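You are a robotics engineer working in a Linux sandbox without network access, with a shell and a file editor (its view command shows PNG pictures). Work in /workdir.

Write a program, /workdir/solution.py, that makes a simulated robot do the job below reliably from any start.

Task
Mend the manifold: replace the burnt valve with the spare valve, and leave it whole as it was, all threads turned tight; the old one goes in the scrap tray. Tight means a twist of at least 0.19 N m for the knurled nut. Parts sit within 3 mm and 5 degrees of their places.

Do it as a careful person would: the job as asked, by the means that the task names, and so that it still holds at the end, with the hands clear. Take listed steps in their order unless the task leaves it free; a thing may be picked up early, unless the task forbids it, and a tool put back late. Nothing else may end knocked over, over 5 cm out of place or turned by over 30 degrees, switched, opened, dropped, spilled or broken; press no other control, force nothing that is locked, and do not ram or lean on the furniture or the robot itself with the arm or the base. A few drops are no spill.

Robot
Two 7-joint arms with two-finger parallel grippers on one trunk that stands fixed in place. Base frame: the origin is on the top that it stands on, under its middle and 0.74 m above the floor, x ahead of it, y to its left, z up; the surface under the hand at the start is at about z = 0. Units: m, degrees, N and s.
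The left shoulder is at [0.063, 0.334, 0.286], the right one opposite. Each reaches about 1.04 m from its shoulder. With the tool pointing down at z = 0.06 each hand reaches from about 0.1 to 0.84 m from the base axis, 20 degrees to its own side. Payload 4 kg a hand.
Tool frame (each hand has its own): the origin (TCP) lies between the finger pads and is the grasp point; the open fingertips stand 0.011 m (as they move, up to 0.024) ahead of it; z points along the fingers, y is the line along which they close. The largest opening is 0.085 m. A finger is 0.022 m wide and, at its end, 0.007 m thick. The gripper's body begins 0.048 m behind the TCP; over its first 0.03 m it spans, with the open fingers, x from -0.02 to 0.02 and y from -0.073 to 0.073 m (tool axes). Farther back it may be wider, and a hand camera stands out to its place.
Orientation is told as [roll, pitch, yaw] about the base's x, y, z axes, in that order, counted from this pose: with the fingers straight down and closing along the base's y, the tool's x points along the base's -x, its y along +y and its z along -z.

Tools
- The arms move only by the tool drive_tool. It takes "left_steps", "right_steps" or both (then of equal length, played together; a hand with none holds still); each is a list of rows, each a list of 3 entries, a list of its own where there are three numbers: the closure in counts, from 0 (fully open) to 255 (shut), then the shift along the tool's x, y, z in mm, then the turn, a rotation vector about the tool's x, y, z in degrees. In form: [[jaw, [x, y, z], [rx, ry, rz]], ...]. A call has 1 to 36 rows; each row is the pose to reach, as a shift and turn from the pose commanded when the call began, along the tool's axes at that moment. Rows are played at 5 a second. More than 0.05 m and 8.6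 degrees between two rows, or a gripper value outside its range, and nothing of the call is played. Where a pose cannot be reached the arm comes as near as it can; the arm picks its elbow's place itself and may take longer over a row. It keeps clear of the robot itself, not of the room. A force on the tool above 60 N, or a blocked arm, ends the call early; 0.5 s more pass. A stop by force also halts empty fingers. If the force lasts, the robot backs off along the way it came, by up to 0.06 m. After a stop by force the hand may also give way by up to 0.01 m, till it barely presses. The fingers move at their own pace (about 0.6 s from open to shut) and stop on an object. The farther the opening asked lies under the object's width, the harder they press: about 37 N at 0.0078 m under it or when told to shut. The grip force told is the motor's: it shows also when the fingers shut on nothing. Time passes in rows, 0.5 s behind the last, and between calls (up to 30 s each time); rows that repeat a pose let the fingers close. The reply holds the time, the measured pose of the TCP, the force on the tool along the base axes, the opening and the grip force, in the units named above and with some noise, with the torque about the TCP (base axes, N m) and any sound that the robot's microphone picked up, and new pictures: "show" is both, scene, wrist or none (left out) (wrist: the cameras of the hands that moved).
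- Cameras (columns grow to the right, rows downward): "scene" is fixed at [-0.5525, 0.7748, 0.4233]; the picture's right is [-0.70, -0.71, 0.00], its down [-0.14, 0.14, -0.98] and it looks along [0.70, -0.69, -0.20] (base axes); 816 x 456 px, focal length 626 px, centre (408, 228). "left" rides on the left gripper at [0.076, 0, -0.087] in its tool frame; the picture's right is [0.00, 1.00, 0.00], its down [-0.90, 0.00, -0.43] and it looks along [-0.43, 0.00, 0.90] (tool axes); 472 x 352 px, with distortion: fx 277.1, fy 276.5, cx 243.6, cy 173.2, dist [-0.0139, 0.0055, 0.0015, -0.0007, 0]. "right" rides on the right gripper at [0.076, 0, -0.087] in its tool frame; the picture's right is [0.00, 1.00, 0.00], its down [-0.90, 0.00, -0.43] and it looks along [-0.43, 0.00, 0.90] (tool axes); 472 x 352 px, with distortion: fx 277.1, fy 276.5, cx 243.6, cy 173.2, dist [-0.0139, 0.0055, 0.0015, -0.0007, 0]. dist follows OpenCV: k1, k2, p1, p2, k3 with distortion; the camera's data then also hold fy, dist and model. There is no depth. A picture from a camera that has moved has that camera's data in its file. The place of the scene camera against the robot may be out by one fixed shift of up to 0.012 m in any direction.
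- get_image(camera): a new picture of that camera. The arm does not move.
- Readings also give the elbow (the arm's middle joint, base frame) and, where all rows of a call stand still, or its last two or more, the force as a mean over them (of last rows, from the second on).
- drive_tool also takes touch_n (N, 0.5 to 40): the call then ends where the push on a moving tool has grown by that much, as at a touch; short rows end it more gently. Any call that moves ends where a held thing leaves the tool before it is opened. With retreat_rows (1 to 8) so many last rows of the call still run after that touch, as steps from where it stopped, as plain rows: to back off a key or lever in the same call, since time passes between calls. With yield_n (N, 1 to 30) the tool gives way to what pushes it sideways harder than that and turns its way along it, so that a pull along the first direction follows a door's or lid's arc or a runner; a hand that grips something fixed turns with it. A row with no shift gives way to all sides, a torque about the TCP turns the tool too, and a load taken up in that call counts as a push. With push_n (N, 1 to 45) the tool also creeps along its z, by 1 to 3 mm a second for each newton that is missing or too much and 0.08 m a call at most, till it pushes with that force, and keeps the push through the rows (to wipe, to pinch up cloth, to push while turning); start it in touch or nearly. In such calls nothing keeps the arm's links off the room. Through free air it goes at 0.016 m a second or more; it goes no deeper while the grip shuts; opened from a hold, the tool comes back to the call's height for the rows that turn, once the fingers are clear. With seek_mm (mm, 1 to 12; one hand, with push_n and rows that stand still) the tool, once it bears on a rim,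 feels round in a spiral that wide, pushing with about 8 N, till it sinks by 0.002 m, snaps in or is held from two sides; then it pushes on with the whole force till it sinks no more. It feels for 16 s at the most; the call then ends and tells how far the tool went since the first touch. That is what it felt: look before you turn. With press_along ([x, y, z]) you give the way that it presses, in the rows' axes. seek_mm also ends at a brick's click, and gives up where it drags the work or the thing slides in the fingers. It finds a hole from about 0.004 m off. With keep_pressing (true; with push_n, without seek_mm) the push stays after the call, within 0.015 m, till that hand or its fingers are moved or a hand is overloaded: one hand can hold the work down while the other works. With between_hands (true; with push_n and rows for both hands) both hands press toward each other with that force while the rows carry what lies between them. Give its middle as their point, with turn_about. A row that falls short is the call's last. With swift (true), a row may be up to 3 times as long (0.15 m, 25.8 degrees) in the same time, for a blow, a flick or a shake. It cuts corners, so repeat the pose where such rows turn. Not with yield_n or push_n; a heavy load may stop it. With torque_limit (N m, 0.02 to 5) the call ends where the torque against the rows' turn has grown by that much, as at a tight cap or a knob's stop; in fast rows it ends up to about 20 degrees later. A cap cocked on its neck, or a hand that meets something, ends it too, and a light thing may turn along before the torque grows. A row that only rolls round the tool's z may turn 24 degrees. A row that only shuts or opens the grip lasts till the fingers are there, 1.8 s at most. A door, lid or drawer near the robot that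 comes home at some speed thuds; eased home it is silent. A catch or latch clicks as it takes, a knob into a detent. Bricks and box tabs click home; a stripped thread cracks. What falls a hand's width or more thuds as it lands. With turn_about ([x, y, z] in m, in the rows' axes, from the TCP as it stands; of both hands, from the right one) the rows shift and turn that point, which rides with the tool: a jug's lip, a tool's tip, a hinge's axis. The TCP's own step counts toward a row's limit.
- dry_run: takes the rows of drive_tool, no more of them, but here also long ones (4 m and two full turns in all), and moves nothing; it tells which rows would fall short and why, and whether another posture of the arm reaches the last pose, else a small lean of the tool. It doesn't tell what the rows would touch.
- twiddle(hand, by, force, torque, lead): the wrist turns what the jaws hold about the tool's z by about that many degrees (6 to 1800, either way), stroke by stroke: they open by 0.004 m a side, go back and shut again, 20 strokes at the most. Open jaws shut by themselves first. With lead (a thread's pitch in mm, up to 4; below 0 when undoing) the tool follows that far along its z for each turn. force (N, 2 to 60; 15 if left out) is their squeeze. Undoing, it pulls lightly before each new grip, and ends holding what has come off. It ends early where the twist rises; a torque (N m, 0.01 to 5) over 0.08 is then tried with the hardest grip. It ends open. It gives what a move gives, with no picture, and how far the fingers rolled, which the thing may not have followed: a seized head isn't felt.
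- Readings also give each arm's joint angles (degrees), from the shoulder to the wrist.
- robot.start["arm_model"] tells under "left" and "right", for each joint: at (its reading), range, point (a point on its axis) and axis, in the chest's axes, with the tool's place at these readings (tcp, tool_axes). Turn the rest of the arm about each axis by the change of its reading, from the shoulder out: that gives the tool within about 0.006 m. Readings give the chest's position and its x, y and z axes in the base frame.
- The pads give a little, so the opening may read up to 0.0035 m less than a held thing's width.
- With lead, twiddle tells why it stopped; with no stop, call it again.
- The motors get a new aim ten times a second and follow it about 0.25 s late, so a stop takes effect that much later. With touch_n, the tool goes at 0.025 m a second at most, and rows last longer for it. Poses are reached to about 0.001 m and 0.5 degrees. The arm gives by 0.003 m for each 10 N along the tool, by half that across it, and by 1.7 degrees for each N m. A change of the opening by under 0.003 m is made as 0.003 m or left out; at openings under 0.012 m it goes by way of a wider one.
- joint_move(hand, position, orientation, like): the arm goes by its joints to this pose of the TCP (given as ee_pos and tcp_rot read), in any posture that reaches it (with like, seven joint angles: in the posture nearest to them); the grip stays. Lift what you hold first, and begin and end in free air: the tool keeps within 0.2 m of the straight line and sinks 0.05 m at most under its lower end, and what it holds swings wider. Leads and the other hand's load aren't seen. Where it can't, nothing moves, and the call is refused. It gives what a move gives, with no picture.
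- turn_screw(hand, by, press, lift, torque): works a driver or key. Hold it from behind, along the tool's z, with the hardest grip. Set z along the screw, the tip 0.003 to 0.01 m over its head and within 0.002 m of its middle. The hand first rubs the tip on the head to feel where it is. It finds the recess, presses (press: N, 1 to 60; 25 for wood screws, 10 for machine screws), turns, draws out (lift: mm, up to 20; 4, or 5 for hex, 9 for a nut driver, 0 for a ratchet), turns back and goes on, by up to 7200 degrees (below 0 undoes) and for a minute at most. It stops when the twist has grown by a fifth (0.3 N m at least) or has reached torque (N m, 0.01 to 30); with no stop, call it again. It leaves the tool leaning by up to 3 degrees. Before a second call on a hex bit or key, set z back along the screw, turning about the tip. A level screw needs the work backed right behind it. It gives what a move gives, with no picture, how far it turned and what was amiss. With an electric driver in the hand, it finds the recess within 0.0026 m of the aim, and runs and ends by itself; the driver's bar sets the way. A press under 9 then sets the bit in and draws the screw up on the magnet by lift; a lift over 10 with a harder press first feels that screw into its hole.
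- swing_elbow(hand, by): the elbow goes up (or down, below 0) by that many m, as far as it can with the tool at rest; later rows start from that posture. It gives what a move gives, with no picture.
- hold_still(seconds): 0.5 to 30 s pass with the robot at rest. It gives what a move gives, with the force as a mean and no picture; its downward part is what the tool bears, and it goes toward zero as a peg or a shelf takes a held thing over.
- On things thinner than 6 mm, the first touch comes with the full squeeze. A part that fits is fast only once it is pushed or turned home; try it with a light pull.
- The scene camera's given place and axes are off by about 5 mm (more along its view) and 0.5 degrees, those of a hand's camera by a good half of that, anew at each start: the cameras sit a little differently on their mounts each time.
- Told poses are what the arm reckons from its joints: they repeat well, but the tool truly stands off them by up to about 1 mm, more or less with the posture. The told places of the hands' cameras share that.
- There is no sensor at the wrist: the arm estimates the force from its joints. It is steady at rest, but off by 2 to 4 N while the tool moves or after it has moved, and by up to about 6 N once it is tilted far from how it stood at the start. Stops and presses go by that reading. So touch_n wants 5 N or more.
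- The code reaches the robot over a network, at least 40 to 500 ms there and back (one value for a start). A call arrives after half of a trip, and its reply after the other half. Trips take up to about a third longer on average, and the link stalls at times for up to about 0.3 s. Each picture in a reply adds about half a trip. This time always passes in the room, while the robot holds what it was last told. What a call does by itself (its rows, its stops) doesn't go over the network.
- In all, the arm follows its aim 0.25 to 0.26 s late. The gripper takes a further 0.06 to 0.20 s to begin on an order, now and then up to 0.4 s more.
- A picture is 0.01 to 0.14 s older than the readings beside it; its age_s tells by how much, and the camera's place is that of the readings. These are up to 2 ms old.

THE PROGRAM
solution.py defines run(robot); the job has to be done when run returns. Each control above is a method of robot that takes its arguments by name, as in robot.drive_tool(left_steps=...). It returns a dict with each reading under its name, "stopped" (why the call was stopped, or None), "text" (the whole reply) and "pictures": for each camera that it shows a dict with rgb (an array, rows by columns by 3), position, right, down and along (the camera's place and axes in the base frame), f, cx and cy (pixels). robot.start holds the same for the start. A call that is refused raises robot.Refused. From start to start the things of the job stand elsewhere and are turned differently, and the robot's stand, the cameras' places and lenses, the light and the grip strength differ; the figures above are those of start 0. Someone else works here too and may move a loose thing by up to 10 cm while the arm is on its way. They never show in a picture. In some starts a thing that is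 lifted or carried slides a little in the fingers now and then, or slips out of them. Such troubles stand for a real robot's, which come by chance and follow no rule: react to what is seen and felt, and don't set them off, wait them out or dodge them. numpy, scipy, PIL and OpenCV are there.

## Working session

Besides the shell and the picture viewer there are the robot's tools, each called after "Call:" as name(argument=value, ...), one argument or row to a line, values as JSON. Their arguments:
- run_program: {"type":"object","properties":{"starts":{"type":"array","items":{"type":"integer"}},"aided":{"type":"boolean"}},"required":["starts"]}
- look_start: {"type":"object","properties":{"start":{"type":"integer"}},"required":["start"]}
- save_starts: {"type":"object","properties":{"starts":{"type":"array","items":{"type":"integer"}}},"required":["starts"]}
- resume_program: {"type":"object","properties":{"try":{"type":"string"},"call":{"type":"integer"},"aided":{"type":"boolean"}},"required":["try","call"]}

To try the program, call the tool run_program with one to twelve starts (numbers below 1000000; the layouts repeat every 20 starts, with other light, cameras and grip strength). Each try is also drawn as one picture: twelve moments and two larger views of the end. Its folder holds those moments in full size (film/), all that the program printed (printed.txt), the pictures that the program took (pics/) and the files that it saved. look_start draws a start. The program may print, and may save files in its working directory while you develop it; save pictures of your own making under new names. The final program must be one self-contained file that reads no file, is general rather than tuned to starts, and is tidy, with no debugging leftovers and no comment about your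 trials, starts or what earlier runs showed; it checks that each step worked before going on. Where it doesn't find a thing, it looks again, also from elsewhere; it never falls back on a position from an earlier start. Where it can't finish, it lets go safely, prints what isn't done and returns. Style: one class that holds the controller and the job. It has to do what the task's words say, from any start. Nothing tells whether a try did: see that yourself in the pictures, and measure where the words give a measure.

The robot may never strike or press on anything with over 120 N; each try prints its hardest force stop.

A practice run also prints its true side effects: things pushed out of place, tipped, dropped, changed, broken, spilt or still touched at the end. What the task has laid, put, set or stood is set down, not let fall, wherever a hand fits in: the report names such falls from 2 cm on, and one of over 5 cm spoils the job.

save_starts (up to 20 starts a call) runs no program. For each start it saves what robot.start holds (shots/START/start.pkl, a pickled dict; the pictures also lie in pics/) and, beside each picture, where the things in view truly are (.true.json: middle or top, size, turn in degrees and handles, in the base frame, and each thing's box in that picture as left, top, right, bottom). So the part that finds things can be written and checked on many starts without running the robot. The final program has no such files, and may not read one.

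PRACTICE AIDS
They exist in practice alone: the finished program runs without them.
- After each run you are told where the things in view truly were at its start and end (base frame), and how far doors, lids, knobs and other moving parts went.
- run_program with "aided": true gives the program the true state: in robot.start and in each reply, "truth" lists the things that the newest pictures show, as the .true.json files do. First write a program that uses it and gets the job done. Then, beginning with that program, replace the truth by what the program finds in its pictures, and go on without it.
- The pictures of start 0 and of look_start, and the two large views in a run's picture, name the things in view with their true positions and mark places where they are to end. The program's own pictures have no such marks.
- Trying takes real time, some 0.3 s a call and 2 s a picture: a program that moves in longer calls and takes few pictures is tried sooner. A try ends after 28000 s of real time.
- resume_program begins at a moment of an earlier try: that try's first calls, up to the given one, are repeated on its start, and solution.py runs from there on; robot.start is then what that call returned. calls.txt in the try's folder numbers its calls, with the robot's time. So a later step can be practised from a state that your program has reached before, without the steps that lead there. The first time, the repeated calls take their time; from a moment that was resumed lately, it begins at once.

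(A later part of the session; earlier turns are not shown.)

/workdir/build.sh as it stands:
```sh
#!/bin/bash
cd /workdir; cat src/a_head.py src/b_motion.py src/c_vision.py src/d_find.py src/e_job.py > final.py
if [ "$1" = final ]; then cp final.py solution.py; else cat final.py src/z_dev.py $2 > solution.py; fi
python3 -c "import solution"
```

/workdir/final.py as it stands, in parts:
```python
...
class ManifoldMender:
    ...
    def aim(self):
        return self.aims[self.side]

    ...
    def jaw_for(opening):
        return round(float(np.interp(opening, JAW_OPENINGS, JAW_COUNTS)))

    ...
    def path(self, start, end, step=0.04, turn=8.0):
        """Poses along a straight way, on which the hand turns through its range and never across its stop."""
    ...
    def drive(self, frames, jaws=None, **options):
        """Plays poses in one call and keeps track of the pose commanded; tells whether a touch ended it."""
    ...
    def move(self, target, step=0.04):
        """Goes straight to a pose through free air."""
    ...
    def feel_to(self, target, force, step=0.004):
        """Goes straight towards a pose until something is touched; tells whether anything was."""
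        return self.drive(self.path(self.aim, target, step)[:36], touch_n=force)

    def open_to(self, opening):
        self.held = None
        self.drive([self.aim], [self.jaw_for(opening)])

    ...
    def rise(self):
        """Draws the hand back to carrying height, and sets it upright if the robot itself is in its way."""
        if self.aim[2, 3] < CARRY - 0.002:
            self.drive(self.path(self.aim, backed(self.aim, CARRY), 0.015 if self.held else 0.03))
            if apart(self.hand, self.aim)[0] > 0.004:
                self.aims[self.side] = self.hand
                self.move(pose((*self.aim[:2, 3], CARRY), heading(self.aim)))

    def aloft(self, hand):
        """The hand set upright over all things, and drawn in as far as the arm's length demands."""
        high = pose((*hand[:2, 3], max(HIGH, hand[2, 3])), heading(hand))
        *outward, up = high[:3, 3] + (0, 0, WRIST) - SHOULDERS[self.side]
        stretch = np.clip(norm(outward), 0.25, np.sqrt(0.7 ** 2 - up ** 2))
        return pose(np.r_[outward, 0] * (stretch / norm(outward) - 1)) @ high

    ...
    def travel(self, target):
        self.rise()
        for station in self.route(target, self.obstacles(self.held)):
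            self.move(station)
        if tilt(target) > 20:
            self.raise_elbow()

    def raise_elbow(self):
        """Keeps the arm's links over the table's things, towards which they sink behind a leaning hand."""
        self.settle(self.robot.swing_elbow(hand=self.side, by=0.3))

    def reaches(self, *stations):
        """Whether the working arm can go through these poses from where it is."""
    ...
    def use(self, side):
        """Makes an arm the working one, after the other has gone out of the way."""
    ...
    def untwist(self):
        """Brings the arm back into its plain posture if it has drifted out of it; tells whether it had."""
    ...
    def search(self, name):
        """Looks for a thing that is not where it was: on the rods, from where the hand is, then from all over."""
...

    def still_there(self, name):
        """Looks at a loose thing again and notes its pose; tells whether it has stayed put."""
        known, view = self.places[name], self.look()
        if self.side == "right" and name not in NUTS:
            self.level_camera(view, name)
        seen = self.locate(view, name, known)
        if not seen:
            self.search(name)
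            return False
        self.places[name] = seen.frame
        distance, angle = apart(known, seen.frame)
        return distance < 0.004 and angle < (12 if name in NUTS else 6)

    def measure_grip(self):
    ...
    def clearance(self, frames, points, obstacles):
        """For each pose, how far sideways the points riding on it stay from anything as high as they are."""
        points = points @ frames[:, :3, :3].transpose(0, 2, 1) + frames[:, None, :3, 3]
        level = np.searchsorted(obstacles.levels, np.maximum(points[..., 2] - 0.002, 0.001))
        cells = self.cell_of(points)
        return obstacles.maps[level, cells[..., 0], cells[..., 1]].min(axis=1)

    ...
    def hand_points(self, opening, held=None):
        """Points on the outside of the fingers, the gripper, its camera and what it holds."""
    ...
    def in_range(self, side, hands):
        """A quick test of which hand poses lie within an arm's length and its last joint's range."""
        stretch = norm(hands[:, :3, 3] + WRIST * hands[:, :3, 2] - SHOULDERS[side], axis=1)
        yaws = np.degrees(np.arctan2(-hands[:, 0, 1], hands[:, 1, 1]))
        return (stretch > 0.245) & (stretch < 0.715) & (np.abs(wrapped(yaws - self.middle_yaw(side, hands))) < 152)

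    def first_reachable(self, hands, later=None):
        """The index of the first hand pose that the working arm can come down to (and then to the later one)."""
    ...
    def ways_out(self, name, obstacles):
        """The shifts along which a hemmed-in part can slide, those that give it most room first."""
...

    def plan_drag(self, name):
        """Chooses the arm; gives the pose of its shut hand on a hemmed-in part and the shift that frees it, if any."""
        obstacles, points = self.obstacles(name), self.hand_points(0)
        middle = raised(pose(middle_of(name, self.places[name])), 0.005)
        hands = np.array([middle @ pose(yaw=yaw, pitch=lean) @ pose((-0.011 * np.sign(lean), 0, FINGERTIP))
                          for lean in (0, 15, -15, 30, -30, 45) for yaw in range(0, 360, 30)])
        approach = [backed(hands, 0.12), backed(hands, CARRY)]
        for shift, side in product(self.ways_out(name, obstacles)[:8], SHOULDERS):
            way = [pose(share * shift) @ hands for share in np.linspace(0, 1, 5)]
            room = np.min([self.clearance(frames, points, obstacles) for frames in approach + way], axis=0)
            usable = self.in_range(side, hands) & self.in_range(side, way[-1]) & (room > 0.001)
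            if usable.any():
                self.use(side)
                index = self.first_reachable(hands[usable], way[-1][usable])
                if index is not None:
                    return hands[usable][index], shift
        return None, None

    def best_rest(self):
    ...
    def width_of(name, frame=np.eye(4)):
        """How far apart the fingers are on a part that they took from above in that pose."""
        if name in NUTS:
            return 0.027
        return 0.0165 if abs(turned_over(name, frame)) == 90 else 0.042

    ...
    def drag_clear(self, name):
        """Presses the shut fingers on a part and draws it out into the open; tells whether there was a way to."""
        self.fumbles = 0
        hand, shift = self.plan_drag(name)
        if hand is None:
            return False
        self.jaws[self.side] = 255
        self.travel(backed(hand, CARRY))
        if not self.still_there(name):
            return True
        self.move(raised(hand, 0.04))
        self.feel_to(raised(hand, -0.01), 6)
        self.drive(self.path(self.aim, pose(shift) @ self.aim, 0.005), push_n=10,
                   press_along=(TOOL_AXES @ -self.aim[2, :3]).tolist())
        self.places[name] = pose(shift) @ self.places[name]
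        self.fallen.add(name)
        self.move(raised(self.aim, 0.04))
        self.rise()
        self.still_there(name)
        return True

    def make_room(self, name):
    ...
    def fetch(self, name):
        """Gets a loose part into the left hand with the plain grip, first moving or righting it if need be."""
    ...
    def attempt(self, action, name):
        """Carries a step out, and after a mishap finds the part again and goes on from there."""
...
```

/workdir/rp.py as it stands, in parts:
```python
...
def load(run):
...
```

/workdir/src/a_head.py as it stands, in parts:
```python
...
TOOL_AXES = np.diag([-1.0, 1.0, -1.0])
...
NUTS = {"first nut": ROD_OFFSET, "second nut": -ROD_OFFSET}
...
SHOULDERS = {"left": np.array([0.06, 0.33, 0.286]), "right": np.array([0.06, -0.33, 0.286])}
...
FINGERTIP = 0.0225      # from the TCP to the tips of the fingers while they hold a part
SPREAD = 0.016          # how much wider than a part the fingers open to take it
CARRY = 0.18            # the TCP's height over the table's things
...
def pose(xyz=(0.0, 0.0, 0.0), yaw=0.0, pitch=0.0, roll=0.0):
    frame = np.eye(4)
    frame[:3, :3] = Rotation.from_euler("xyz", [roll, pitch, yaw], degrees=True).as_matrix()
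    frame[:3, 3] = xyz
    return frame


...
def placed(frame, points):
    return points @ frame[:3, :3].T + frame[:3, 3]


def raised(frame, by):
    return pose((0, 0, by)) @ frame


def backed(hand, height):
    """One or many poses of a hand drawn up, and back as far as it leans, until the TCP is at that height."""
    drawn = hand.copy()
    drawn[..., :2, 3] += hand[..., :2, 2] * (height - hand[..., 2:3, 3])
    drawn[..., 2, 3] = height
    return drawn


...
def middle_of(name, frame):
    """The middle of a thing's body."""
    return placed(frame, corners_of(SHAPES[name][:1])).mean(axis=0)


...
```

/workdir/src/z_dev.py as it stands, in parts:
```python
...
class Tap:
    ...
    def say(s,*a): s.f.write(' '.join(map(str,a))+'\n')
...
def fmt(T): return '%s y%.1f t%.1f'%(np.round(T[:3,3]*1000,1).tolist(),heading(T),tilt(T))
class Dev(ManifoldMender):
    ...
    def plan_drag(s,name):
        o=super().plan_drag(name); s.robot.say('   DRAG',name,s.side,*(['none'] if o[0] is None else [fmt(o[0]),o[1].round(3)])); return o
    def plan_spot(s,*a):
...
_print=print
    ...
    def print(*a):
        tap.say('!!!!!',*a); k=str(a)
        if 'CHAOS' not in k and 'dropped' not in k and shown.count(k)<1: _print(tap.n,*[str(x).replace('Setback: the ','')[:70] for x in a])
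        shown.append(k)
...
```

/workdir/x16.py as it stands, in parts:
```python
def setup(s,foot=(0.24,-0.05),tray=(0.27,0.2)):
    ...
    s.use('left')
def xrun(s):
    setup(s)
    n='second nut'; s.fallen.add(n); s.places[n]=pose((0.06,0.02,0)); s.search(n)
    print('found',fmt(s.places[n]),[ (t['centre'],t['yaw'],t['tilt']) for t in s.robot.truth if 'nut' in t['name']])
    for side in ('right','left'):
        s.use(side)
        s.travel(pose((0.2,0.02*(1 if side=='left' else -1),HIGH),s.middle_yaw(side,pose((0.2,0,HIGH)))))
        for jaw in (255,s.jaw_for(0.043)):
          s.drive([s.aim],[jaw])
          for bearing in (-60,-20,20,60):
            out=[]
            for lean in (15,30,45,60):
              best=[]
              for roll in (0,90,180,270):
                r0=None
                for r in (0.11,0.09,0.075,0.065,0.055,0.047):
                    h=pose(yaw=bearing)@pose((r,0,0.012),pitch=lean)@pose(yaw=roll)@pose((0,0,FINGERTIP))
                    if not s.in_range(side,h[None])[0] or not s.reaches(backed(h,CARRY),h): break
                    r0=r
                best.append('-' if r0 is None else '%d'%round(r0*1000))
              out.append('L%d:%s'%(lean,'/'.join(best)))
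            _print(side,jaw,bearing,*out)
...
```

```bash
cd /workdir && python3 - <<'EOF'
import glob
def rep(old,new):
    hits=[p for p in glob.glob('src/*.py') if old in open(p).read()]
    assert len(hits)==1,(hits,old[:60]); s=open(hits[0]).read(); assert s.count(old)==1
    open(hits[0],'w').write(s.replace(old,new))
rep('''    def plan_drag(self, name):
        """Chooses the arm; gives the pose of its shut hand on a hemmed-in part and the shift that frees it, if any."""
        obstacles, points = self.obstacles(name), self.hand_points(0)
        middle = raised(pose(middle_of(name, self.places[name])), 0.005)
        hands = np.array([middle @ pose(yaw=yaw, pitch=lean) @ pose((-0.011 * np.sign(lean), 0, FINGERTIP))
                          for lean in (0, 15, -15, 30, -30, 45) for yaw in range(0, 360, 30)])
        approach = [backed(hands, 0.12), backed(hands, CARRY)]
        for shift, side in product(self.ways_out(name, obstacles)[:8], SHOULDERS):
            way = [pose(share * shift) @ hands for share in np.linspace(0, 1, 5)]
            room = np.min([self.clearance(frames, points, obstacles) for frames in approach + way], axis=0)
            usable = self.in_range(side, hands) & self.in_range(side, way[-1]) & (room > 0.001)
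            if usable.any():
                self.use(side)
                index = self.first_reachable(hands[usable], way[-1][usable])
                if index is not None:
                    return hands[usable][index], shift
        return None, None
''','''    def drag_hands(self, name, shift, opening):
        """Poses of a hand that is to drag a part: shut and on top of it, or open, astride it and leaning its way."""
        middle, yaws = middle_of(name, self.places[name]), range(0, 360, 30)
        if not opening:
            return np.array([raised(pose(middle, yaw, lean), 0.005) @ pose((-0.011 * np.sign(lean), 0, FINGERTIP))
                             for lean in (0, 15, -15, 30, -30, 45) for yaw in yaws])
        floor = placed(self.places[name], self.models[name].corners)[:, 2].min()
        hands = [pose((*middle[:2], floor + 0.004), yaw) @ pose((lean / 6000, 0, abs(lean) / 5400), pitch=lean)
                 @ pose((0, 0, FINGERTIP)) for lean in (30, -30, 15, -15, 0) for yaw in yaws]
        return np.array(sorted(hands, key=lambda hand: -hand[:3, 2] @ shift))

    def plan_drag(self, name):
        """Chooses the arm; gives its hand's pose and opening on a hemmed-in part and the shift that frees it."""
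        obstacles, openings = self.obstacles(name), (self.width_of(name) + SPREAD, 0) if name in NUTS else (0,)
        for opening, shift, side in product(openings, self.ways_out(name, obstacles)[:8], SHOULDERS):
            hands, points = self.drag_hands(name, shift, opening), self.hand_points(opening)
            approach = [backed(hands, 0.12), backed(hands, CARRY)]
            way = [pose(share * shift) @ hands for share in np.linspace(0, 1, 5)]
            room = np.min([self.clearance(frames, points, obstacles) for frames in approach + way], axis=0)
            usable = self.in_range(side, hands) & self.in_range(side, way[-1]) & (room > 0.001)
            if usable.any():
                self.use(side)
                index = self.first_reachable(hands[usable], way[-1][usable])
                if index is not None:
                    return Record(hand=hands[usable][index], opening=opening, shift=shift)
        return None
''')
rep('''        """Presses the shut fingers on a part and draws it out into the open; tells whether there was a way to."""
        self.fumbles = 0
        hand, shift = self.plan_drag(name)
        if hand is None:
            return False
        self.jaws[self.side] = 255
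        self.travel(backed(hand, CARRY))
        if not self.still_there(name):
            return True
        self.move(raised(hand, 0.04))
        self.feel_to(raised(hand, -0.01), 6)
        self.drive(self.path(self.aim, pose(shift) @ self.aim, 0.005), push_n=10,
                   press_along=(TOOL_AXES @ -self.aim[2, :3]).tolist())
        self.places[name] = pose(shift) @ self.places[name]
        self.fallen.add(name)
        self.move(raised(self.aim, 0.04))
        self.rise()
        self.still_there(name)
        return True
''','''        """Pinches a part anyhow or presses on it, and draws it out into the open; tells whether there was a way to."""
        self.fumbles = 0
        plan, known = self.plan_drag(name), middle_of(name, self.places[name])
        if plan is None:
            return False
        self.jaws[self.side] = self.jaw_for(plan.opening) if plan.opening else 255
        self.travel(backed(plan.hand, CARRY))
        if not self.still_there(name, 0.008, 180 if name in NUTS else 6):
            return True
        hand = pose((middle_of(name, self.places[name]) - known) * (1, 1, 0)) @ plan.hand
        if plan.opening:
            self.move(hand @ pose((0, 0, 0.04)))
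            self.feel_to(hand, 12, 0.005)
            self.drive([self.aim], [255])
            self.move(raised(pose(plan.shift) @ self.aim, 0.002), 0.01)
            self.open_to(plan.opening)
        else:
            self.move(raised(hand, 0.04))
            self.feel_to(raised(hand, -0.01), 6)
            self.drive(self.path(self.aim, pose(plan.shift) @ self.aim, 0.005), push_n=10,
                       press_along=(TOOL_AXES @ -self.aim[2, :3]).tolist())
        self.places[name] = pose(plan.shift) @ self.places[name]
        self.fallen.add(name)
        self.move(raised(self.aim, 0.04))
        self.rise()
        self.still_there(name)
        return True
''')
rep('''    def still_there(self, name):
        """Looks at a loose thing again and notes its pose; tells whether it has stayed put."""''','''    def still_there(self, name, roughly=False):
        """Looks at a loose thing again and notes its pose; tells whether it has stayed put."""''')
rep('''        return distance < 0.004 and angle < (12 if name in NUTS else 6)
''','''        return distance < 0.01 if roughly else distance < 0.004 and angle < (12 if name in NUTS else 6)
''')
rep('''self.still_there(name, 0.008, 180 if name in NUTS else 6)''','''self.still_there(name, roughly=name in NUTS)''')
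rep("""*(['none'] if o[0] is None else [fmt(o[0]),o[1].round(3)]))""","""*(['none'] if o is None else [fmt(o.hand),o.opening,o.shift.round(3)]))""")
rep('''        hands = [pose((*middle[:2], floor + 0.004), yaw) @ pose((lean / 6000, 0, abs(lean) / 5400), pitch=lean)
                 @ pose((0, 0, FINGERTIP)) for lean in (30, -30, 15, -15, 0) for yaw in yaws]
''','''        slants = {lean: 0.011 * np.sin(np.radians(lean)) for lean in (30, -30, 15, -15, 0)}
        hands = [pose((*middle[:2], floor + 0.004), yaw) @ pose((slant, 0, abs(slant)), pitch=lean)
                 @ pose((0, 0, FINGERTIP)) for lean, slant in slants.items() for yaw in yaws]
''')
EOF
grep -n "^SPREAD" src/a_head.py
python3 - <<'EOF'
s=open('/workdir/x16.py').read()
head=s[:s.index('def xrun')]
open('/workdir/x17.py','w').write(head+'''def xrun(s):
    setup(s)
    n='second nut'; s.fallen.add(n); s.places[n]=pose((0.06,0.02,0)); s.search(n)
    print('result',s.attempt(s.screw_on,n)); s.attempt(s.withdraw,None)
Dev.run=xrun
''')
EOF
./build.sh dev x17.py
```

```text
53:SPREAD = 0.016          # how much wider than a part the fingers open to take it
```

Call:
resume_program(
  try="046_start124",
  call=303,
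  aided=true,
)

```text
start 124: the program ran to its end; ended at 1161 s after 139 calls; force stops 0; side effects: none; picture: runs/050_start124/film.png
truly, at the start (base frame, m): grey valve middle [0.24, -0.061, 0.037], turned -90.0 degrees; spare valve middle [0.185, -0.271, 0.009], turned 85.0 degrees; feed plate middle [0.24, -0.044, 0.07], turned -90.0 degrees; grey valve middle [0.24, -0.061, 0.087], turned -90.0 degrees; end cover middle [0.24, -0.05, 0.104], turned -90.0 degrees; knurled nut middle [0.24, -0.022, 0.12], turned -90.0 degrees; knurled nut middle [0.24, -0.078, 0.12], turned -90.0 degrees; burnt valve middle [0.24, -0.061, 0.053], turned -90.0 degrees; scrap tray top [0.27, 0.2, 0.004], turned -90.0 degrees; valve leaflet middle [0.55, -0.107, 0.133], turned -90.0 degrees; scrap tray middle [0.27, 0.2, 0.015], turned -90.0 degrees
truly, at the end (base frame, m): grey valve middle [0.24, -0.061, 0.037], turned -90.0 degrees; spare valve middle [0.24, -0.06, 0.053], turned -90.0 degrees; feed plate middle [0.24, -0.045, 0.07], turned -90.0 degrees; grey valve middle [0.24, -0.061, 0.087], turned -90.0 degrees; end cover middle [0.239, -0.051, 0.104], turned -90.0 degrees; knurled nut middle [0.24, -0.022, 0.12], turned -118.0 degrees; knurled nut middle [0.24, -0.078, 0.12], turned 115.0 degrees; burnt valve middle [0.269, 0.198, 0.013], turned 90.0 degrees; scrap tray top [0.27, 0.2, 0.004], turned -90.0 degrees; valve leaflet middle [0.55, -0.107, 0.133], turned -90.0 degrees; scrap tray middle [0.27, 0.2, 0.015], turned -90.0 degrees
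137 result True
```

```bash
cd /workdir && cp old/final046.py solution.py; r=$(ls -d runs/*start124 | tail -1); grep -E "^ +(LOC|DRAG|GRASP|GRIP|SPOT)|^!!!|^===" $r/log.txt | cut -c1-170 | head -50
```

```text
   LOC second nut [49.2, 14.1, 13.4] y57.4 t90.0 e0.78 c0.98 ERR [-0.2, 1.2, 0.4] dyaw 0.0 ttilt 90
   LOC second nut none
   LOC second nut none
   LOC second nut [52.8, 11.6, 13.4] y58.3 t90.0 e0.74 c0.96 ERR [3.3, -1.1, 0.4] dyaw 0.0 ttilt 90
   LOC second nut [51.7, 12.9, 13.4] y52.9 t90.0 e0.99 c0.87 ERR [2.9, -0.3, 0.4] dyaw 0.0 ttilt 90
===== screw_on second nut
   GRASP second nut left none
   DRAG second nut left [73.3, 30.6, 29.0] y-150.0 t30.0 0.043 [0.104 0.06  0.   ]
   LOC second nut [46.9, 12.6, 13.4] y55.6 t90.0 e1.00 c1.00 ERR [-2.3, -0.4, 0.4] dyaw 0.0 ttilt 90
   LOC second nut [151.3, 74.0, 13.4] y60.4 t90.0 e0.94 c1.00 ERR [-1.5, 0.4, 0.4] dyaw 0.0 ttilt 90
   GRASP second nut left [-13.1, 0.0, 11.8] y-0.0 t90.0
   LOC second nut [154.4, 74.3, 13.4] y57.1 t90.0 e0.80 c0.92 ERR [2.0, 0.4, 0.4] dyaw 0.0 ttilt 90
   LOC second nut [155.4, 74.4, 13.4] y61.7 t90.0 e0.78 c1.00 ERR [2.4, 0.9, 0.4] dyaw 0.0 ttilt 90
   GRIP second nut [-12.6, -0.7, -11.1] y0.1 t94.7 n1 e0.88 c0.85 ERR [1.3, 0.6, 1.3] dyaw 0.0 ttilt 90
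   SPOT second nut [332.0, -285.8, 13.4] y90.0 t90.0
   GRIP second nut [-13.7, -1.3, -10.1] y0.1 t97.6 n1 e0.88 c0.91 ERR [1.0, -0.1, 2.2] dyaw 0.0 ttilt 86
   LOC second nut [333.5, -280.7, 13.4] y90.2 t90.0 e0.84 c1.00 ERR [1.4, 2.8, -0.6] dyaw 0.0 ttilt 90
   GRASP second nut left [-13.6, -0.0, 23.0] y180.0 t60.0
   LOC second nut [331.3, -286.9, 13.4] y90.4 t90.0 e1.00 c0.88 ERR [-0.7, -3.4, -0.6] dyaw 0.0 ttilt 90
   GRASP second nut left [-13.6, -0.0, 23.0] y180.0 t60.0
   LOC second nut [331.8, -287.1, 13.4] y92.9 t90.0 e1.00 c0.88 ERR [-0.7, -3.6, -0.6] dyaw 0.0 ttilt 90
   LOC second nut [333.6, -287.9, 13.4] y97.0 t90.0 e0.78 c1.00 ERR [0.6, -4.5, -0.6] dyaw 0.0 ttilt 90
   GRIP second nut [11.8, 0.2, -20.1] y0.2 t59.1 n1 e1.00 c1.00 ERR [0.0, -0.5, 2.5] dyaw 0.0 ttilt 90
   SPOT second nut [364.0, -162.0, 0.0] y90.0 t0.0
   GRIP second nut [10.6, -0.9, -19.9] y0.2 t57.5 n27 e0.78 c1.00 ERR [1.2, 0.5, 1.7] dyaw 0.0 ttilt 2
   LOC second nut [365.0, -162.1, 0.0] y-0.0 t0.0 e1.00 c1.00 ERR [1.0, 0.9, -0.5] dyaw 0.0 ttilt 0
   GRASP second nut left [0.0, 0.0, 26.5] y90.0 t0.0
   LOC second nut [365.5, -162.1, 0.0] y-0.0 t0.0 e0.90 c1.00 ERR [1.5, 0.9, -0.5] dyaw 0.0 ttilt 0
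   LOC second nut [365.0, -161.7, 0.0] y-0.0 t0.0 e1.00 c1.00 ERR [1.0, 1.3, -0.5] dyaw 0.0 ttilt 0
   GRIP second nut [-0.6, -1.0, -24.9] y0.0 t2.4 n1 e0.94 c1.00 ERR [1.3, 0.3, 1.9] dyaw 0.0 ttilt 1
   GRIP second nut [-2.3, -0.2, -24.7] y0.0 t1.6 n27 e0.84 c0.00 ERR [0.2, -0.2, 2.4] dyaw 0.0 ttilt 3
!!!!! result True
===== withdraw None
```

```bash
cd /workdir && python3 - <<'EOF'
s=open('/workdir/x16.py').read()
head=s[:s.index('def xrun')]
open('/workdir/x18.py','w').write(head+'''def polar(r,b): return (r*np.cos(np.radians(b)),r*np.sin(np.radians(b)))
CASES=[(polar(0.056,0),0,0,58),(polar(0.058,-35),0,-35,30),(polar(0.056,35),0,20,58),(polar(0.056,-20),0,-20,58),(polar(0.058,10),0,10,35),(polar(0.056,-55),0,-30,55),(polar(0.056,55),0,25,55),
       ((0.2775,-0.05),0.009,0,58),((0.2025,-0.06),0.009,180,35),((0.34,0.2),0,0,58),((0.255,0.095),0,-90+50,30),((0.305,0.27),0.004,200,25)]
def xrun(s):
    setup(s)
    n='second nut'; s.fallen.add(n); s.places[n]=pose((0.06,0.02,0)); s.search(n)
    def truth():
        for cam in ('left','right','scene'):
            c=[(t['centre'],t['tilt']) for t in s.robot.r.get_image(camera=cam)['truth'] if 'nut' in t['name'] and norm(np.array(t['centre'])-(0.24,-0.022,0.12))>0.01]
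            if c: return c[0]
    ok=s.attempt(s.fetch,n)
    for xy,z,b,lean in CASES:
        if not ok: break
        put=False
        for back,(l,roll) in product((0,0.004,0.008),((lean,0),(-lean,180))):
            h=pose((*xy,z+0.018),b)@pose((back,0,0),roll)@pose(pitch=l)@pose((0,0,0.014))
            if s.in_range('left',h[None])[0] and s.reaches(s.aloft(s.aim),s.aloft(h),backed(h,CARRY),h): put=True; break
        if not put: _print('skip',np.round(xy,3)); continue
        try:
            s.move(s.aloft(s.aim)); s.move(s.aloft(h)); s.move(backed(h,CARRY)); s.raise_elbow(); s.move(h@pose((0,0,0.03))); s.feel_to(h,8)
        except RuntimeError as e: _print('placing',e)
        s.places[n]=s.hand@s.grip; s.fallen.add(n); s.open_to(0.04); s.rise()
        t=truth(); t0=s.robot.n; s.robot.say('!!!!! CASE',xy,t)
        def again(n): s.search(n); s.use('left'); s.untwist(); s.fetch(n)
        ok=s.attempt(again,n)
        _print('case',t,'->',ok,s.robot.n-t0,'calls')
    s.attempt(s.withdraw,None)
Dev.run=xrun
''')
EOF
./build.sh dev x18.py
```

```text
(no output)
```

Call:
resume_program(
  try="046_start124",
  call=303,
  aided=true,
)

```text
start 124: the program ran to its end; ended at 2021 s after 639 calls; force stops 2, the hardest at 111 N; side effects: none; picture: runs/051_start124/film.png
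truly, at the start (base frame, m): grey valve middle [0.24, -0.061, 0.037], turned -90.0 degrees; spare valve middle [0.185, -0.271, 0.009], turned 85.0 degrees; feed plate middle [0.24, -0.044, 0.07], turned -90.0 degrees; grey valve middle [0.24, -0.061, 0.087], turned -90.0 degrees; end cover middle [0.24, -0.05, 0.104], turned -90.0 degrees; knurled nut middle [0.24, -0.022, 0.12], turned -90.0 degrees; knurled nut middle [0.24, -0.078, 0.12], turned -90.0 degrees; burnt valve middle [0.24, -0.061, 0.053], turned -90.0 degrees; scrap tray top [0.27, 0.2, 0.004], turned -90.0 degrees; valve leaflet middle [0.55, -0.107, 0.133], turned -90.0 degrees; scrap tray middle [0.27, 0.2, 0.015], turned -90.0 degrees
truly, at the end (base frame, m): grey valve middle [0.24, -0.061, 0.037], turned -90.0 degrees; spare valve middle [0.24, -0.06, 0.053], turned -90.0 degrees; feed plate middle [0.24, -0.045, 0.07], turned -90.0 degrees; grey valve middle [0.24, -0.061, 0.087], turned -90.0 degrees; knurled nut middle [0.107, -0.114, 0.009], turned 101.0 degrees; burnt valve middle [0.271, 0.213, 0.013], turned 91.0 degrees; scrap tray middle [0.272, 0.215, 0.015], turned -90.0 degrees
placing the arm was stopped: stopped in row 5 (left hand): the force on the tool passed its limit at 78 N (the readings are from after the stop); the commanded pose is now the measured one
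164 second nut slipped out of the fingers.
case ([0.078, -0.012, 0.009], 180) -> True 144 calls
277 second nut lies where no hand can get at it.
case ([0.048, -0.034, 0.011], 33) -> True 46 calls
case ([0.048, 0.032, 0.011], 45) -> True 45 calls
placing the arm was stopped: stopped in row 5 (left hand): the force on the tool passed its limit at 111 N (the readings are from after the stop); the commanded pose is now the measured one
404 hand did not get where it was sent.
case ([0.077, -0.035, 0.009], 180) -> True 139 calls
case ([0.057, 0.011, 0.011], 31) -> True 44 calls
skip [ 0.032 -0.046]
skip [0.032 0.046]
skip [ 0.278 -0.05 ]
skip [ 0.202 -0.06 ]
skip [0.34 0.2 ]
case ([0.252, 0.098, 0.009], 0) -> True 19 calls
skip [0.305 0.27 ]
```

```bash
cd /workdir && cp old/final046.py solution.py; r=$(ls -d runs/*start124 | tail -1); grep -E "^ +(DRAG)|^!!!" $r/log.txt | cut -c1-150 | head -50
```

```text
   DRAG second nut left [68.9, 32.1, 29.0] y-150.0 t30.0 0.043 [0.104 0.06  0.   ]
!!!!! CASE (np.float64(0.056), np.float64(0.0)) ([0.078, -0.012, 0.009], 180)
!!!!! Setback: the second nut slipped out of the fingers.
!!!!! CASE (np.float64(0.04751081856876153), np.float64(-0.03326743330836067)) ([0.048, -0.034, 0.011], 33)
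   DRAG second nut left [59.1, -49.2, 29.0] y120.0 t30.0 0.043 [ 0.06  -0.104  0.   ]
   DRAG second nut left none
!!!!! Setback: the second nut lies where no hand can get at it.
   DRAG second nut left [56.9, -44.6, 29.0] y120.0 t30.0 0.043 [ 0.069 -0.04   0.   ]
!!!!! CASE (np.float64(0.04587251448018354), np.float64(0.03212028043565858)) ([0.048, 0.032, 0.011], 45)
!!!!! CASE (np.float64(0.05262278676401087), np.float64(-0.019153128026237448)) ([0.077, -0.035, 0.009], 180)
!!!!! Setback: the hand did not get where it was sent.
!!!!! Setback: the second nut slipped out of the fingers.
!!!!! Setback: the second nut slipped out of the fingers.
!!!!! CASE (np.float64(0.057118849674708067), np.float64(0.01007159430468196)) ([0.057, 0.011, 0.011], 31)
!!!!! CASE (0.255, 0.095) ([0.252, 0.098, 0.009], 0)
```

```bash
cd /workdir && cat > f3.py <<'EOF'
import pickle,sys,numpy as np
L=pickle.load(open(f'runs/{sys.argv[1]}/calls.pkl','rb')); last=None
for i,(n,k,r) in enumerate(L):
    if isinstance(r,dict):
        for t in r.get('truth') or []:
            if t['name']=='scrap tray' and 'centre' in t and t['centre']!=last: print(i,'tray',t['centre']); last=t['centre']
        for s in('left','right'):
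            f=r.get(s+'_contact_force')
            if f and np.linalg.norm(f)>15: print(i,n,s,f,r[s+'_ee_pos'],r[s+'_tcp_rot'],(r.get('stopped') or '')[:60])
EOF
python3 f3.py 051_start124 | head -30; grep -n -E "^!!!" runs/051_start124/log.txt | cut -c1-60; for n in $(grep -n -E "Setback: the (second nut slipped|hand did not)" runs/051_start124/log.txt | cut -d: -f1); do echo ---; sed -n "$((n-5)),$((n))p" runs/051_start124/log.txt | cut -c1-200; done
```

```text
0 tray [0.27, 0.2, 0.015]
600 tray [0.27, 0.209, 0.015]
601 tray [0.272, 0.215, 0.015]
128:!!!!! CASE (np.float64(0.056), np.float64(0.0)) ([0.078,
215:!!!!! Setback: the second nut slipped out of the fingers
335:!!!!! CASE (np.float64(0.04751081856876153), np.float64(
368:!!!!! Setback: the second nut lies where no hand can get
417:!!!!! CASE (np.float64(0.04587251448018354), np.float64(
488:!!!!! CASE (np.float64(0.05262278676401087), np.float64(
536:!!!!! Setback: the hand did not get where it was sent.
565:!!!!! Setback: the second nut slipped out of the fingers
622:!!!!! Setback: the second nut slipped out of the fingers
690:!!!!! CASE (np.float64(0.057118849674708067), np.float64
790:!!!!! CASE (0.255, 0.095) ([0.252, 0.098, 0.009], 0)
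---
   LOC second nut [518.0, 242.2, 13.4] y-151.1 t90.0 e1.00 c1.00 ERR [4.5, 0.0, 0.4] dyaw 0.0 ttilt 90
161 drive l 1 1108.0 [0.487, 0.2249, 0.0489] [0.0, -29.9, 29.0] F [1.5, 2.0, 0.0] o 0.0432 q [37, 38, 8, 127, 88, 21, 34]   
162 drive l 6 1110.1 [0.4981, 0.2312, 0.0273] [0.0, -29.9, 29.0] F [1.4, -0.4, -0.3] o 0.0432 q [36, 41, 9, 126, 98, 19, 25] {'touch_n': 12}  
163 drive l 1 1112.2 [0.4985, 0.2307, 0.0274] [-0.1, -30.0, 29.0] F [1.8, -0.6, 0.5] o 0.026 q [36, 41, 9, 126, 98, 20, 25]   
164 drive l 12 1115.7 [0.4313, 0.1937, 0.1807] [-0.2, -30.0, 29.0] F [0.9, 0.1, 0.7] o 0.0 q [36, 16, -6, 124, 50, 41, 70]  stopped in row 12 (left hand): the held thing left the tool; the commanded p
!!!!! Setback: the second nut slipped out of the fingers.
---
401 drive l 1 1591.7 [0.1354, -0.0316, 0.179] [0.3, 59.9, 60.7] F [4.8, -1.4, -1.0] o 0.0428 q [12, 34, -26, 143, -90, 46, 174] {'show': 'wrist'}  
   LOC second nut [61.5, -162.1, 16.9] y-0.0 t180.0 e0.91 c0.92 
402 drive l 5 1594.0 [0.1335, -0.0342, 0.1748] [0.3, 59.9, 60.7] F [5.6, -1.5, -0.8] o 0.0428 q [14, 35, -25, 143, -92, 46, 176]   
403 drive l 4 1595.3 [0.1331, -0.0356, 0.1737] [0.3, 59.9, 60.7] F [5.9, -0.2, -1.9] o 0.0428 q [18, 34, -20, 144, -92, 49, 176]   
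404 drive l 4 1596.7 [0.1332, -0.0356, 0.1737] [0.3, 59.9, 60.7] F [6.0, -0.2, -2.0] o 0.0428 q [18, 34, -20, 144, -92, 49, 176]   
!!!!! Setback: the hand did not get where it was sent.
---
   GRIP second nut [-1.9, -0.9, -6.9] y-0.0 t174.9 n27 e0.87 c0.55 ERR [0.6, 0.5, 1.9] dyaw 0.0 ttilt 180
423 dry left left hand would fall short: row 13, 14 (row 13: joint 6 at its end (1 is at the shoulder); short by 0.033 m and 19.0 degrees; another posture of the arm reaches the last pose)
424 dry left every row is in reach
   SPOT second nut [364.0, -258.0, 16.9] y90.0 t180.0
425 drive l 5 1636.6 [0.0601, -0.1613, 0.3138] [0.0, 0.2, 90.0] F [2.3, -0.5, 1.2] o 0.0 q [105, 26, 25, 74, -11, 83, 9]  stopped in row 4 (left hand): the held thing left the tool; the commanded pose
!!!!! Setback: the second nut slipped out of the fingers.
---
   LOC second nut [386.8, 164.0, 13.4] y54.7 t90.0 e0.90 c1.00 ERR [-2.3, -3.0, 0.4] dyaw 0.0 ttilt 90
464 drive l 1 1723.1 [0.4073, 0.1923, 0.0487] [0.3, -30.2, -125.6] F [2.2, 0.2, 2.0] o 0.0432 q [11, 44, 14, 109, -42, 56, -21]   
465 drive l 5 1725.0 [0.4008, 0.1824, 0.0274] [0.3, -30.2, -125.6] F [3.8, -0.1, 2.6] o 0.0432 q [11, 46, 13, 110, -44, 53, -19] {'touch_n': 12}  
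466 drive l 1 1726.6 [0.4006, 0.1826, 0.0274] [0.3, -30.2, -125.5] F [3.7, 0.0, 2.6] o 0.0264 q [11, 46, 13, 110, -44, 53, -19]   
467 drive l 12 1728.4 [0.4194, 0.2088, 0.0919] [0.5, -30.0, -125.5] F [3.4, -1.2, 1.2] o 0.0 q [10, 39, 16, 106, -38, 63, -25]  stopped in row 6 (left hand): the held thing left the tool; the commande
!!!!! Setback: the second nut slipped out of the fingers.
```

```bash
cd /workdir && sed -n '776,812p' runs/051_start124/log.txt | grep -v " dry " | cut -c1-165
```

```text
594 drive l 5 1934.3 [0.2816, -0.2124, 0.3603] [-0.2, -0.5, 90.0] F [2.6, 1.1, 0.2] o 0.026 q [63, 43, -17, 34, 12, 104, 17]   
595 drive l 8 1937.0 [0.2598, 0.09, 0.3618] [-0.3, -0.1, 140.1] F [0.5, -0.5, -0.8] o 0.026 q [42, 0, -9, 96, 0, 84, -10]   
596 drive l 1 1938.1 [0.2608, 0.0896, 0.3597] [-0.2, -0.1, 140.0] F [1.1, -0.3, -0.1] o 0.026 q [42, 0, -8, 96, 0, 83, -10]   
597 drive l 5 1940.1 [0.318, 0.0418, 0.1793] [0.0, -30.0, 140.0] F [-0.2, 1.2, 0.6] o 0.026 q [42, 40, -7, 81, 0, 89, -8]   
598 swing l 0 1941.4 [0.3182, 0.0421, 0.1798] [0.0, -30.0, 140.0] F [0.0, 1.6, 0.1] o 0.026 q [42, 40, -7, 81, 0, 89, -8] {'by': 0.3}  
599 drive l 4 1943.1 [0.2716, 0.0805, 0.0559] [0.0, -30.0, 140.0] F [2.2, 1.8, -1.5] o 0.026 q [43, 46, -6, 99, 0, 65, -8]   
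600 drive l 8 1945.7 [0.2607, 0.0908, 0.0305] [0.0, -30.0, 140.0] F [1.0, -0.9, 0.2] o 0.026 q [43, 48, -6, 103, 0, 60, -8] {'touch_n': 8}  
601 drive l 1 1947.4 [0.2607, 0.0908, 0.0305] [0.0, -30.0, 140.0] F [0.8, -0.2, 0.6] o 0.04 q [43, 48, -6, 103, 0, 60, -8]   
602 drive l 6 1949.5 [0.3176, 0.0419, 0.1809] [0.0, -29.9, 140.0] F [0.1, 1.1, 0.4] o 0.04 q [42, 40, -6, 81, 0, 89, -8]   
!!!!! CASE (0.255, 0.095) ([0.252, 0.098, 0.009], 0)
===== again second nut
603 drive l 1 1951.2 [0.3178, 0.0419, 0.1805] [0.0, -30.0, 140.0] F [0.2, 0.9, 0.6] o 0.04 q [42, 40, -6, 81, 0, 89, -8] {'show': 'wrist'}  
   LOC second nut [252.5, 100.5, 0.0] y-0.0 t0.0 e1.00 c1.00 ERR [0.5, 2.5, -0.5] dyaw 0.0 ttilt 0
   GRASP second nut left [-2.3, -4.1, 28.3] y-120.0 t12.0
605 drive l 4 1955.9 [0.3177, 0.042, 0.1808] [-0.1, -0.2, 140.1] F [1.7, 0.1, 0.6] o 0.0428 q [43, 20, -7, 108, 3, 52, -11]   
606 drive l 13 1959.6 [0.2341, 0.0693, 0.1799] [0.0, 0.0, -120.0] F [1.5, 1.0, 2.0] o 0.0428 q [64, 11, 9, 121, -2, 48, -113]   
607 drive l 2 1960.9 [0.2346, 0.069, 0.1808] [-0.1, 12.2, -120.0] F [0.2, -0.9, 1.9] o 0.0428 q [73, 16, 9, 116, 9, 56, -130]   
608 drive l 1 1962.0 [0.2346, 0.0691, 0.1805] [-0.2, 12.2, -120.0] F [0.3, -0.9, 1.9] o 0.0428 q [73, 16, 9, 116, 9, 56, -130] {'show': 'wrist'}  
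   LOC second nut [250.7, 97.2, 0.0] y-0.0 t0.0 e1.00 c1.00 ERR [-1.3, -0.8, -0.5] dyaw 0.0 ttilt 0
609 drive l 3 1967.9 [0.2436, 0.0856, 0.0724] [-0.2, 12.2, -120.0] F [2.5, -0.4, 3.1] o 0.0428 q [71, 28, 10, 126, 10, 33, -130]   
610 drive l 1 1969.1 [0.2435, 0.0853, 0.0726] [-0.2, 12.2, -120.0] F [2.3, -0.5, 3.0] o 0.0428 q [71, 28, 10, 126, 10, 33, -130] {'show': 'wrist'}  
   LOC second nut [250.6, 98.2, 1.2] y-93.6 t5.0 e0.97 c1.00 ERR [-0.9, -0.4, 0.6] dyaw 0.0 ttilt 0
611 drive l 4 1975.7 [0.2321, 0.0654, 0.1807] [-0.1, 12.0, -120.0] F [0.1, 1.5, 0.3] o 0.0428 q [74, 16, 9, 116, 9, 56, -130]   
   GRASP second nut left [0.0, 0.0, 26.5] y-26.4 t0.0
613 drive l 2 1977.5 [0.2615, 0.0869, 0.1796] [-4.7, 1.4, -120.4] F [0.8, 0.6, -0.4] o 0.0428 q [54, 14, 5, 117, -2, 54, -108]   
614 drive l 1 1978.7 [0.2611, 0.0868, 0.1801] [-4.6, 1.5, -120.3] F [0.3, -0.1, 0.0] o 0.0428 q [54, 14, 5, 117, -2, 54, -108] {'show': 'wrist'}  
   LOC second nut [250.1, 98.2, 1.2] y-93.6 t5.0 e0.97 c1.00 ERR [-1.4, -0.3, 0.6] dyaw 0.0 ttilt 0
615 drive l 3 1983.7 [0.2543, 0.0942, 0.0725] [-4.7, 1.5, -120.4] F [1.2, 0.4, 1.2] o 0.0428 q [53, 27, 4, 126, -4, 32, -106]   
616 drive l 1 1984.8 [0.2544, 0.0941, 0.0727] [-4.6, 1.5, -120.3] F [1.2, 0.3, 0.9] o 0.0428 q [53, 27, 4, 126, -4, 32, -106] {'show': 'wrist'}  
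   LOC second nut [251.0, 98.3, 1.2] y-93.6 t5.0 e0.95 c1.00 ERR [-0.5, -0.2, 0.6] dyaw 0.0 ttilt 0
```

```bash
cd /workdir && ./build.sh final && cp solution.py old/final052.py && cp -r src old/src052 && awk 'length>120' solution.py | wc -l; wc -l solution.py; python3 -m pyflakes solution.py 2>&1 | head; grep -n -i -E "truth|pickle|imwrite|open\(" solution.py; head -14 solution.py
```

```text
0
1591 solution.py
python3.13: No module named pyflakes
"""Mends the valve manifold: takes the stack apart, swaps the burnt valve for the spare, and rebuilds it.

Poses are 4 x 4 matrices in the base frame. A hand's frame has its origin at the TCP, z pointing back up
the fingers and the camera on its -x side. A plate's frame has its origin on its underside, midway between
the rod holes, and x pointing to its fittings. Lengths are in metres and angles in degrees.
"""
from itertools import chain, product
from types import SimpleNamespace as Record

import cv2
import numpy as np
from numpy.linalg import inv, norm
from scipy.optimize import least_squares
from scipy.spatial.transform import Rotation
```

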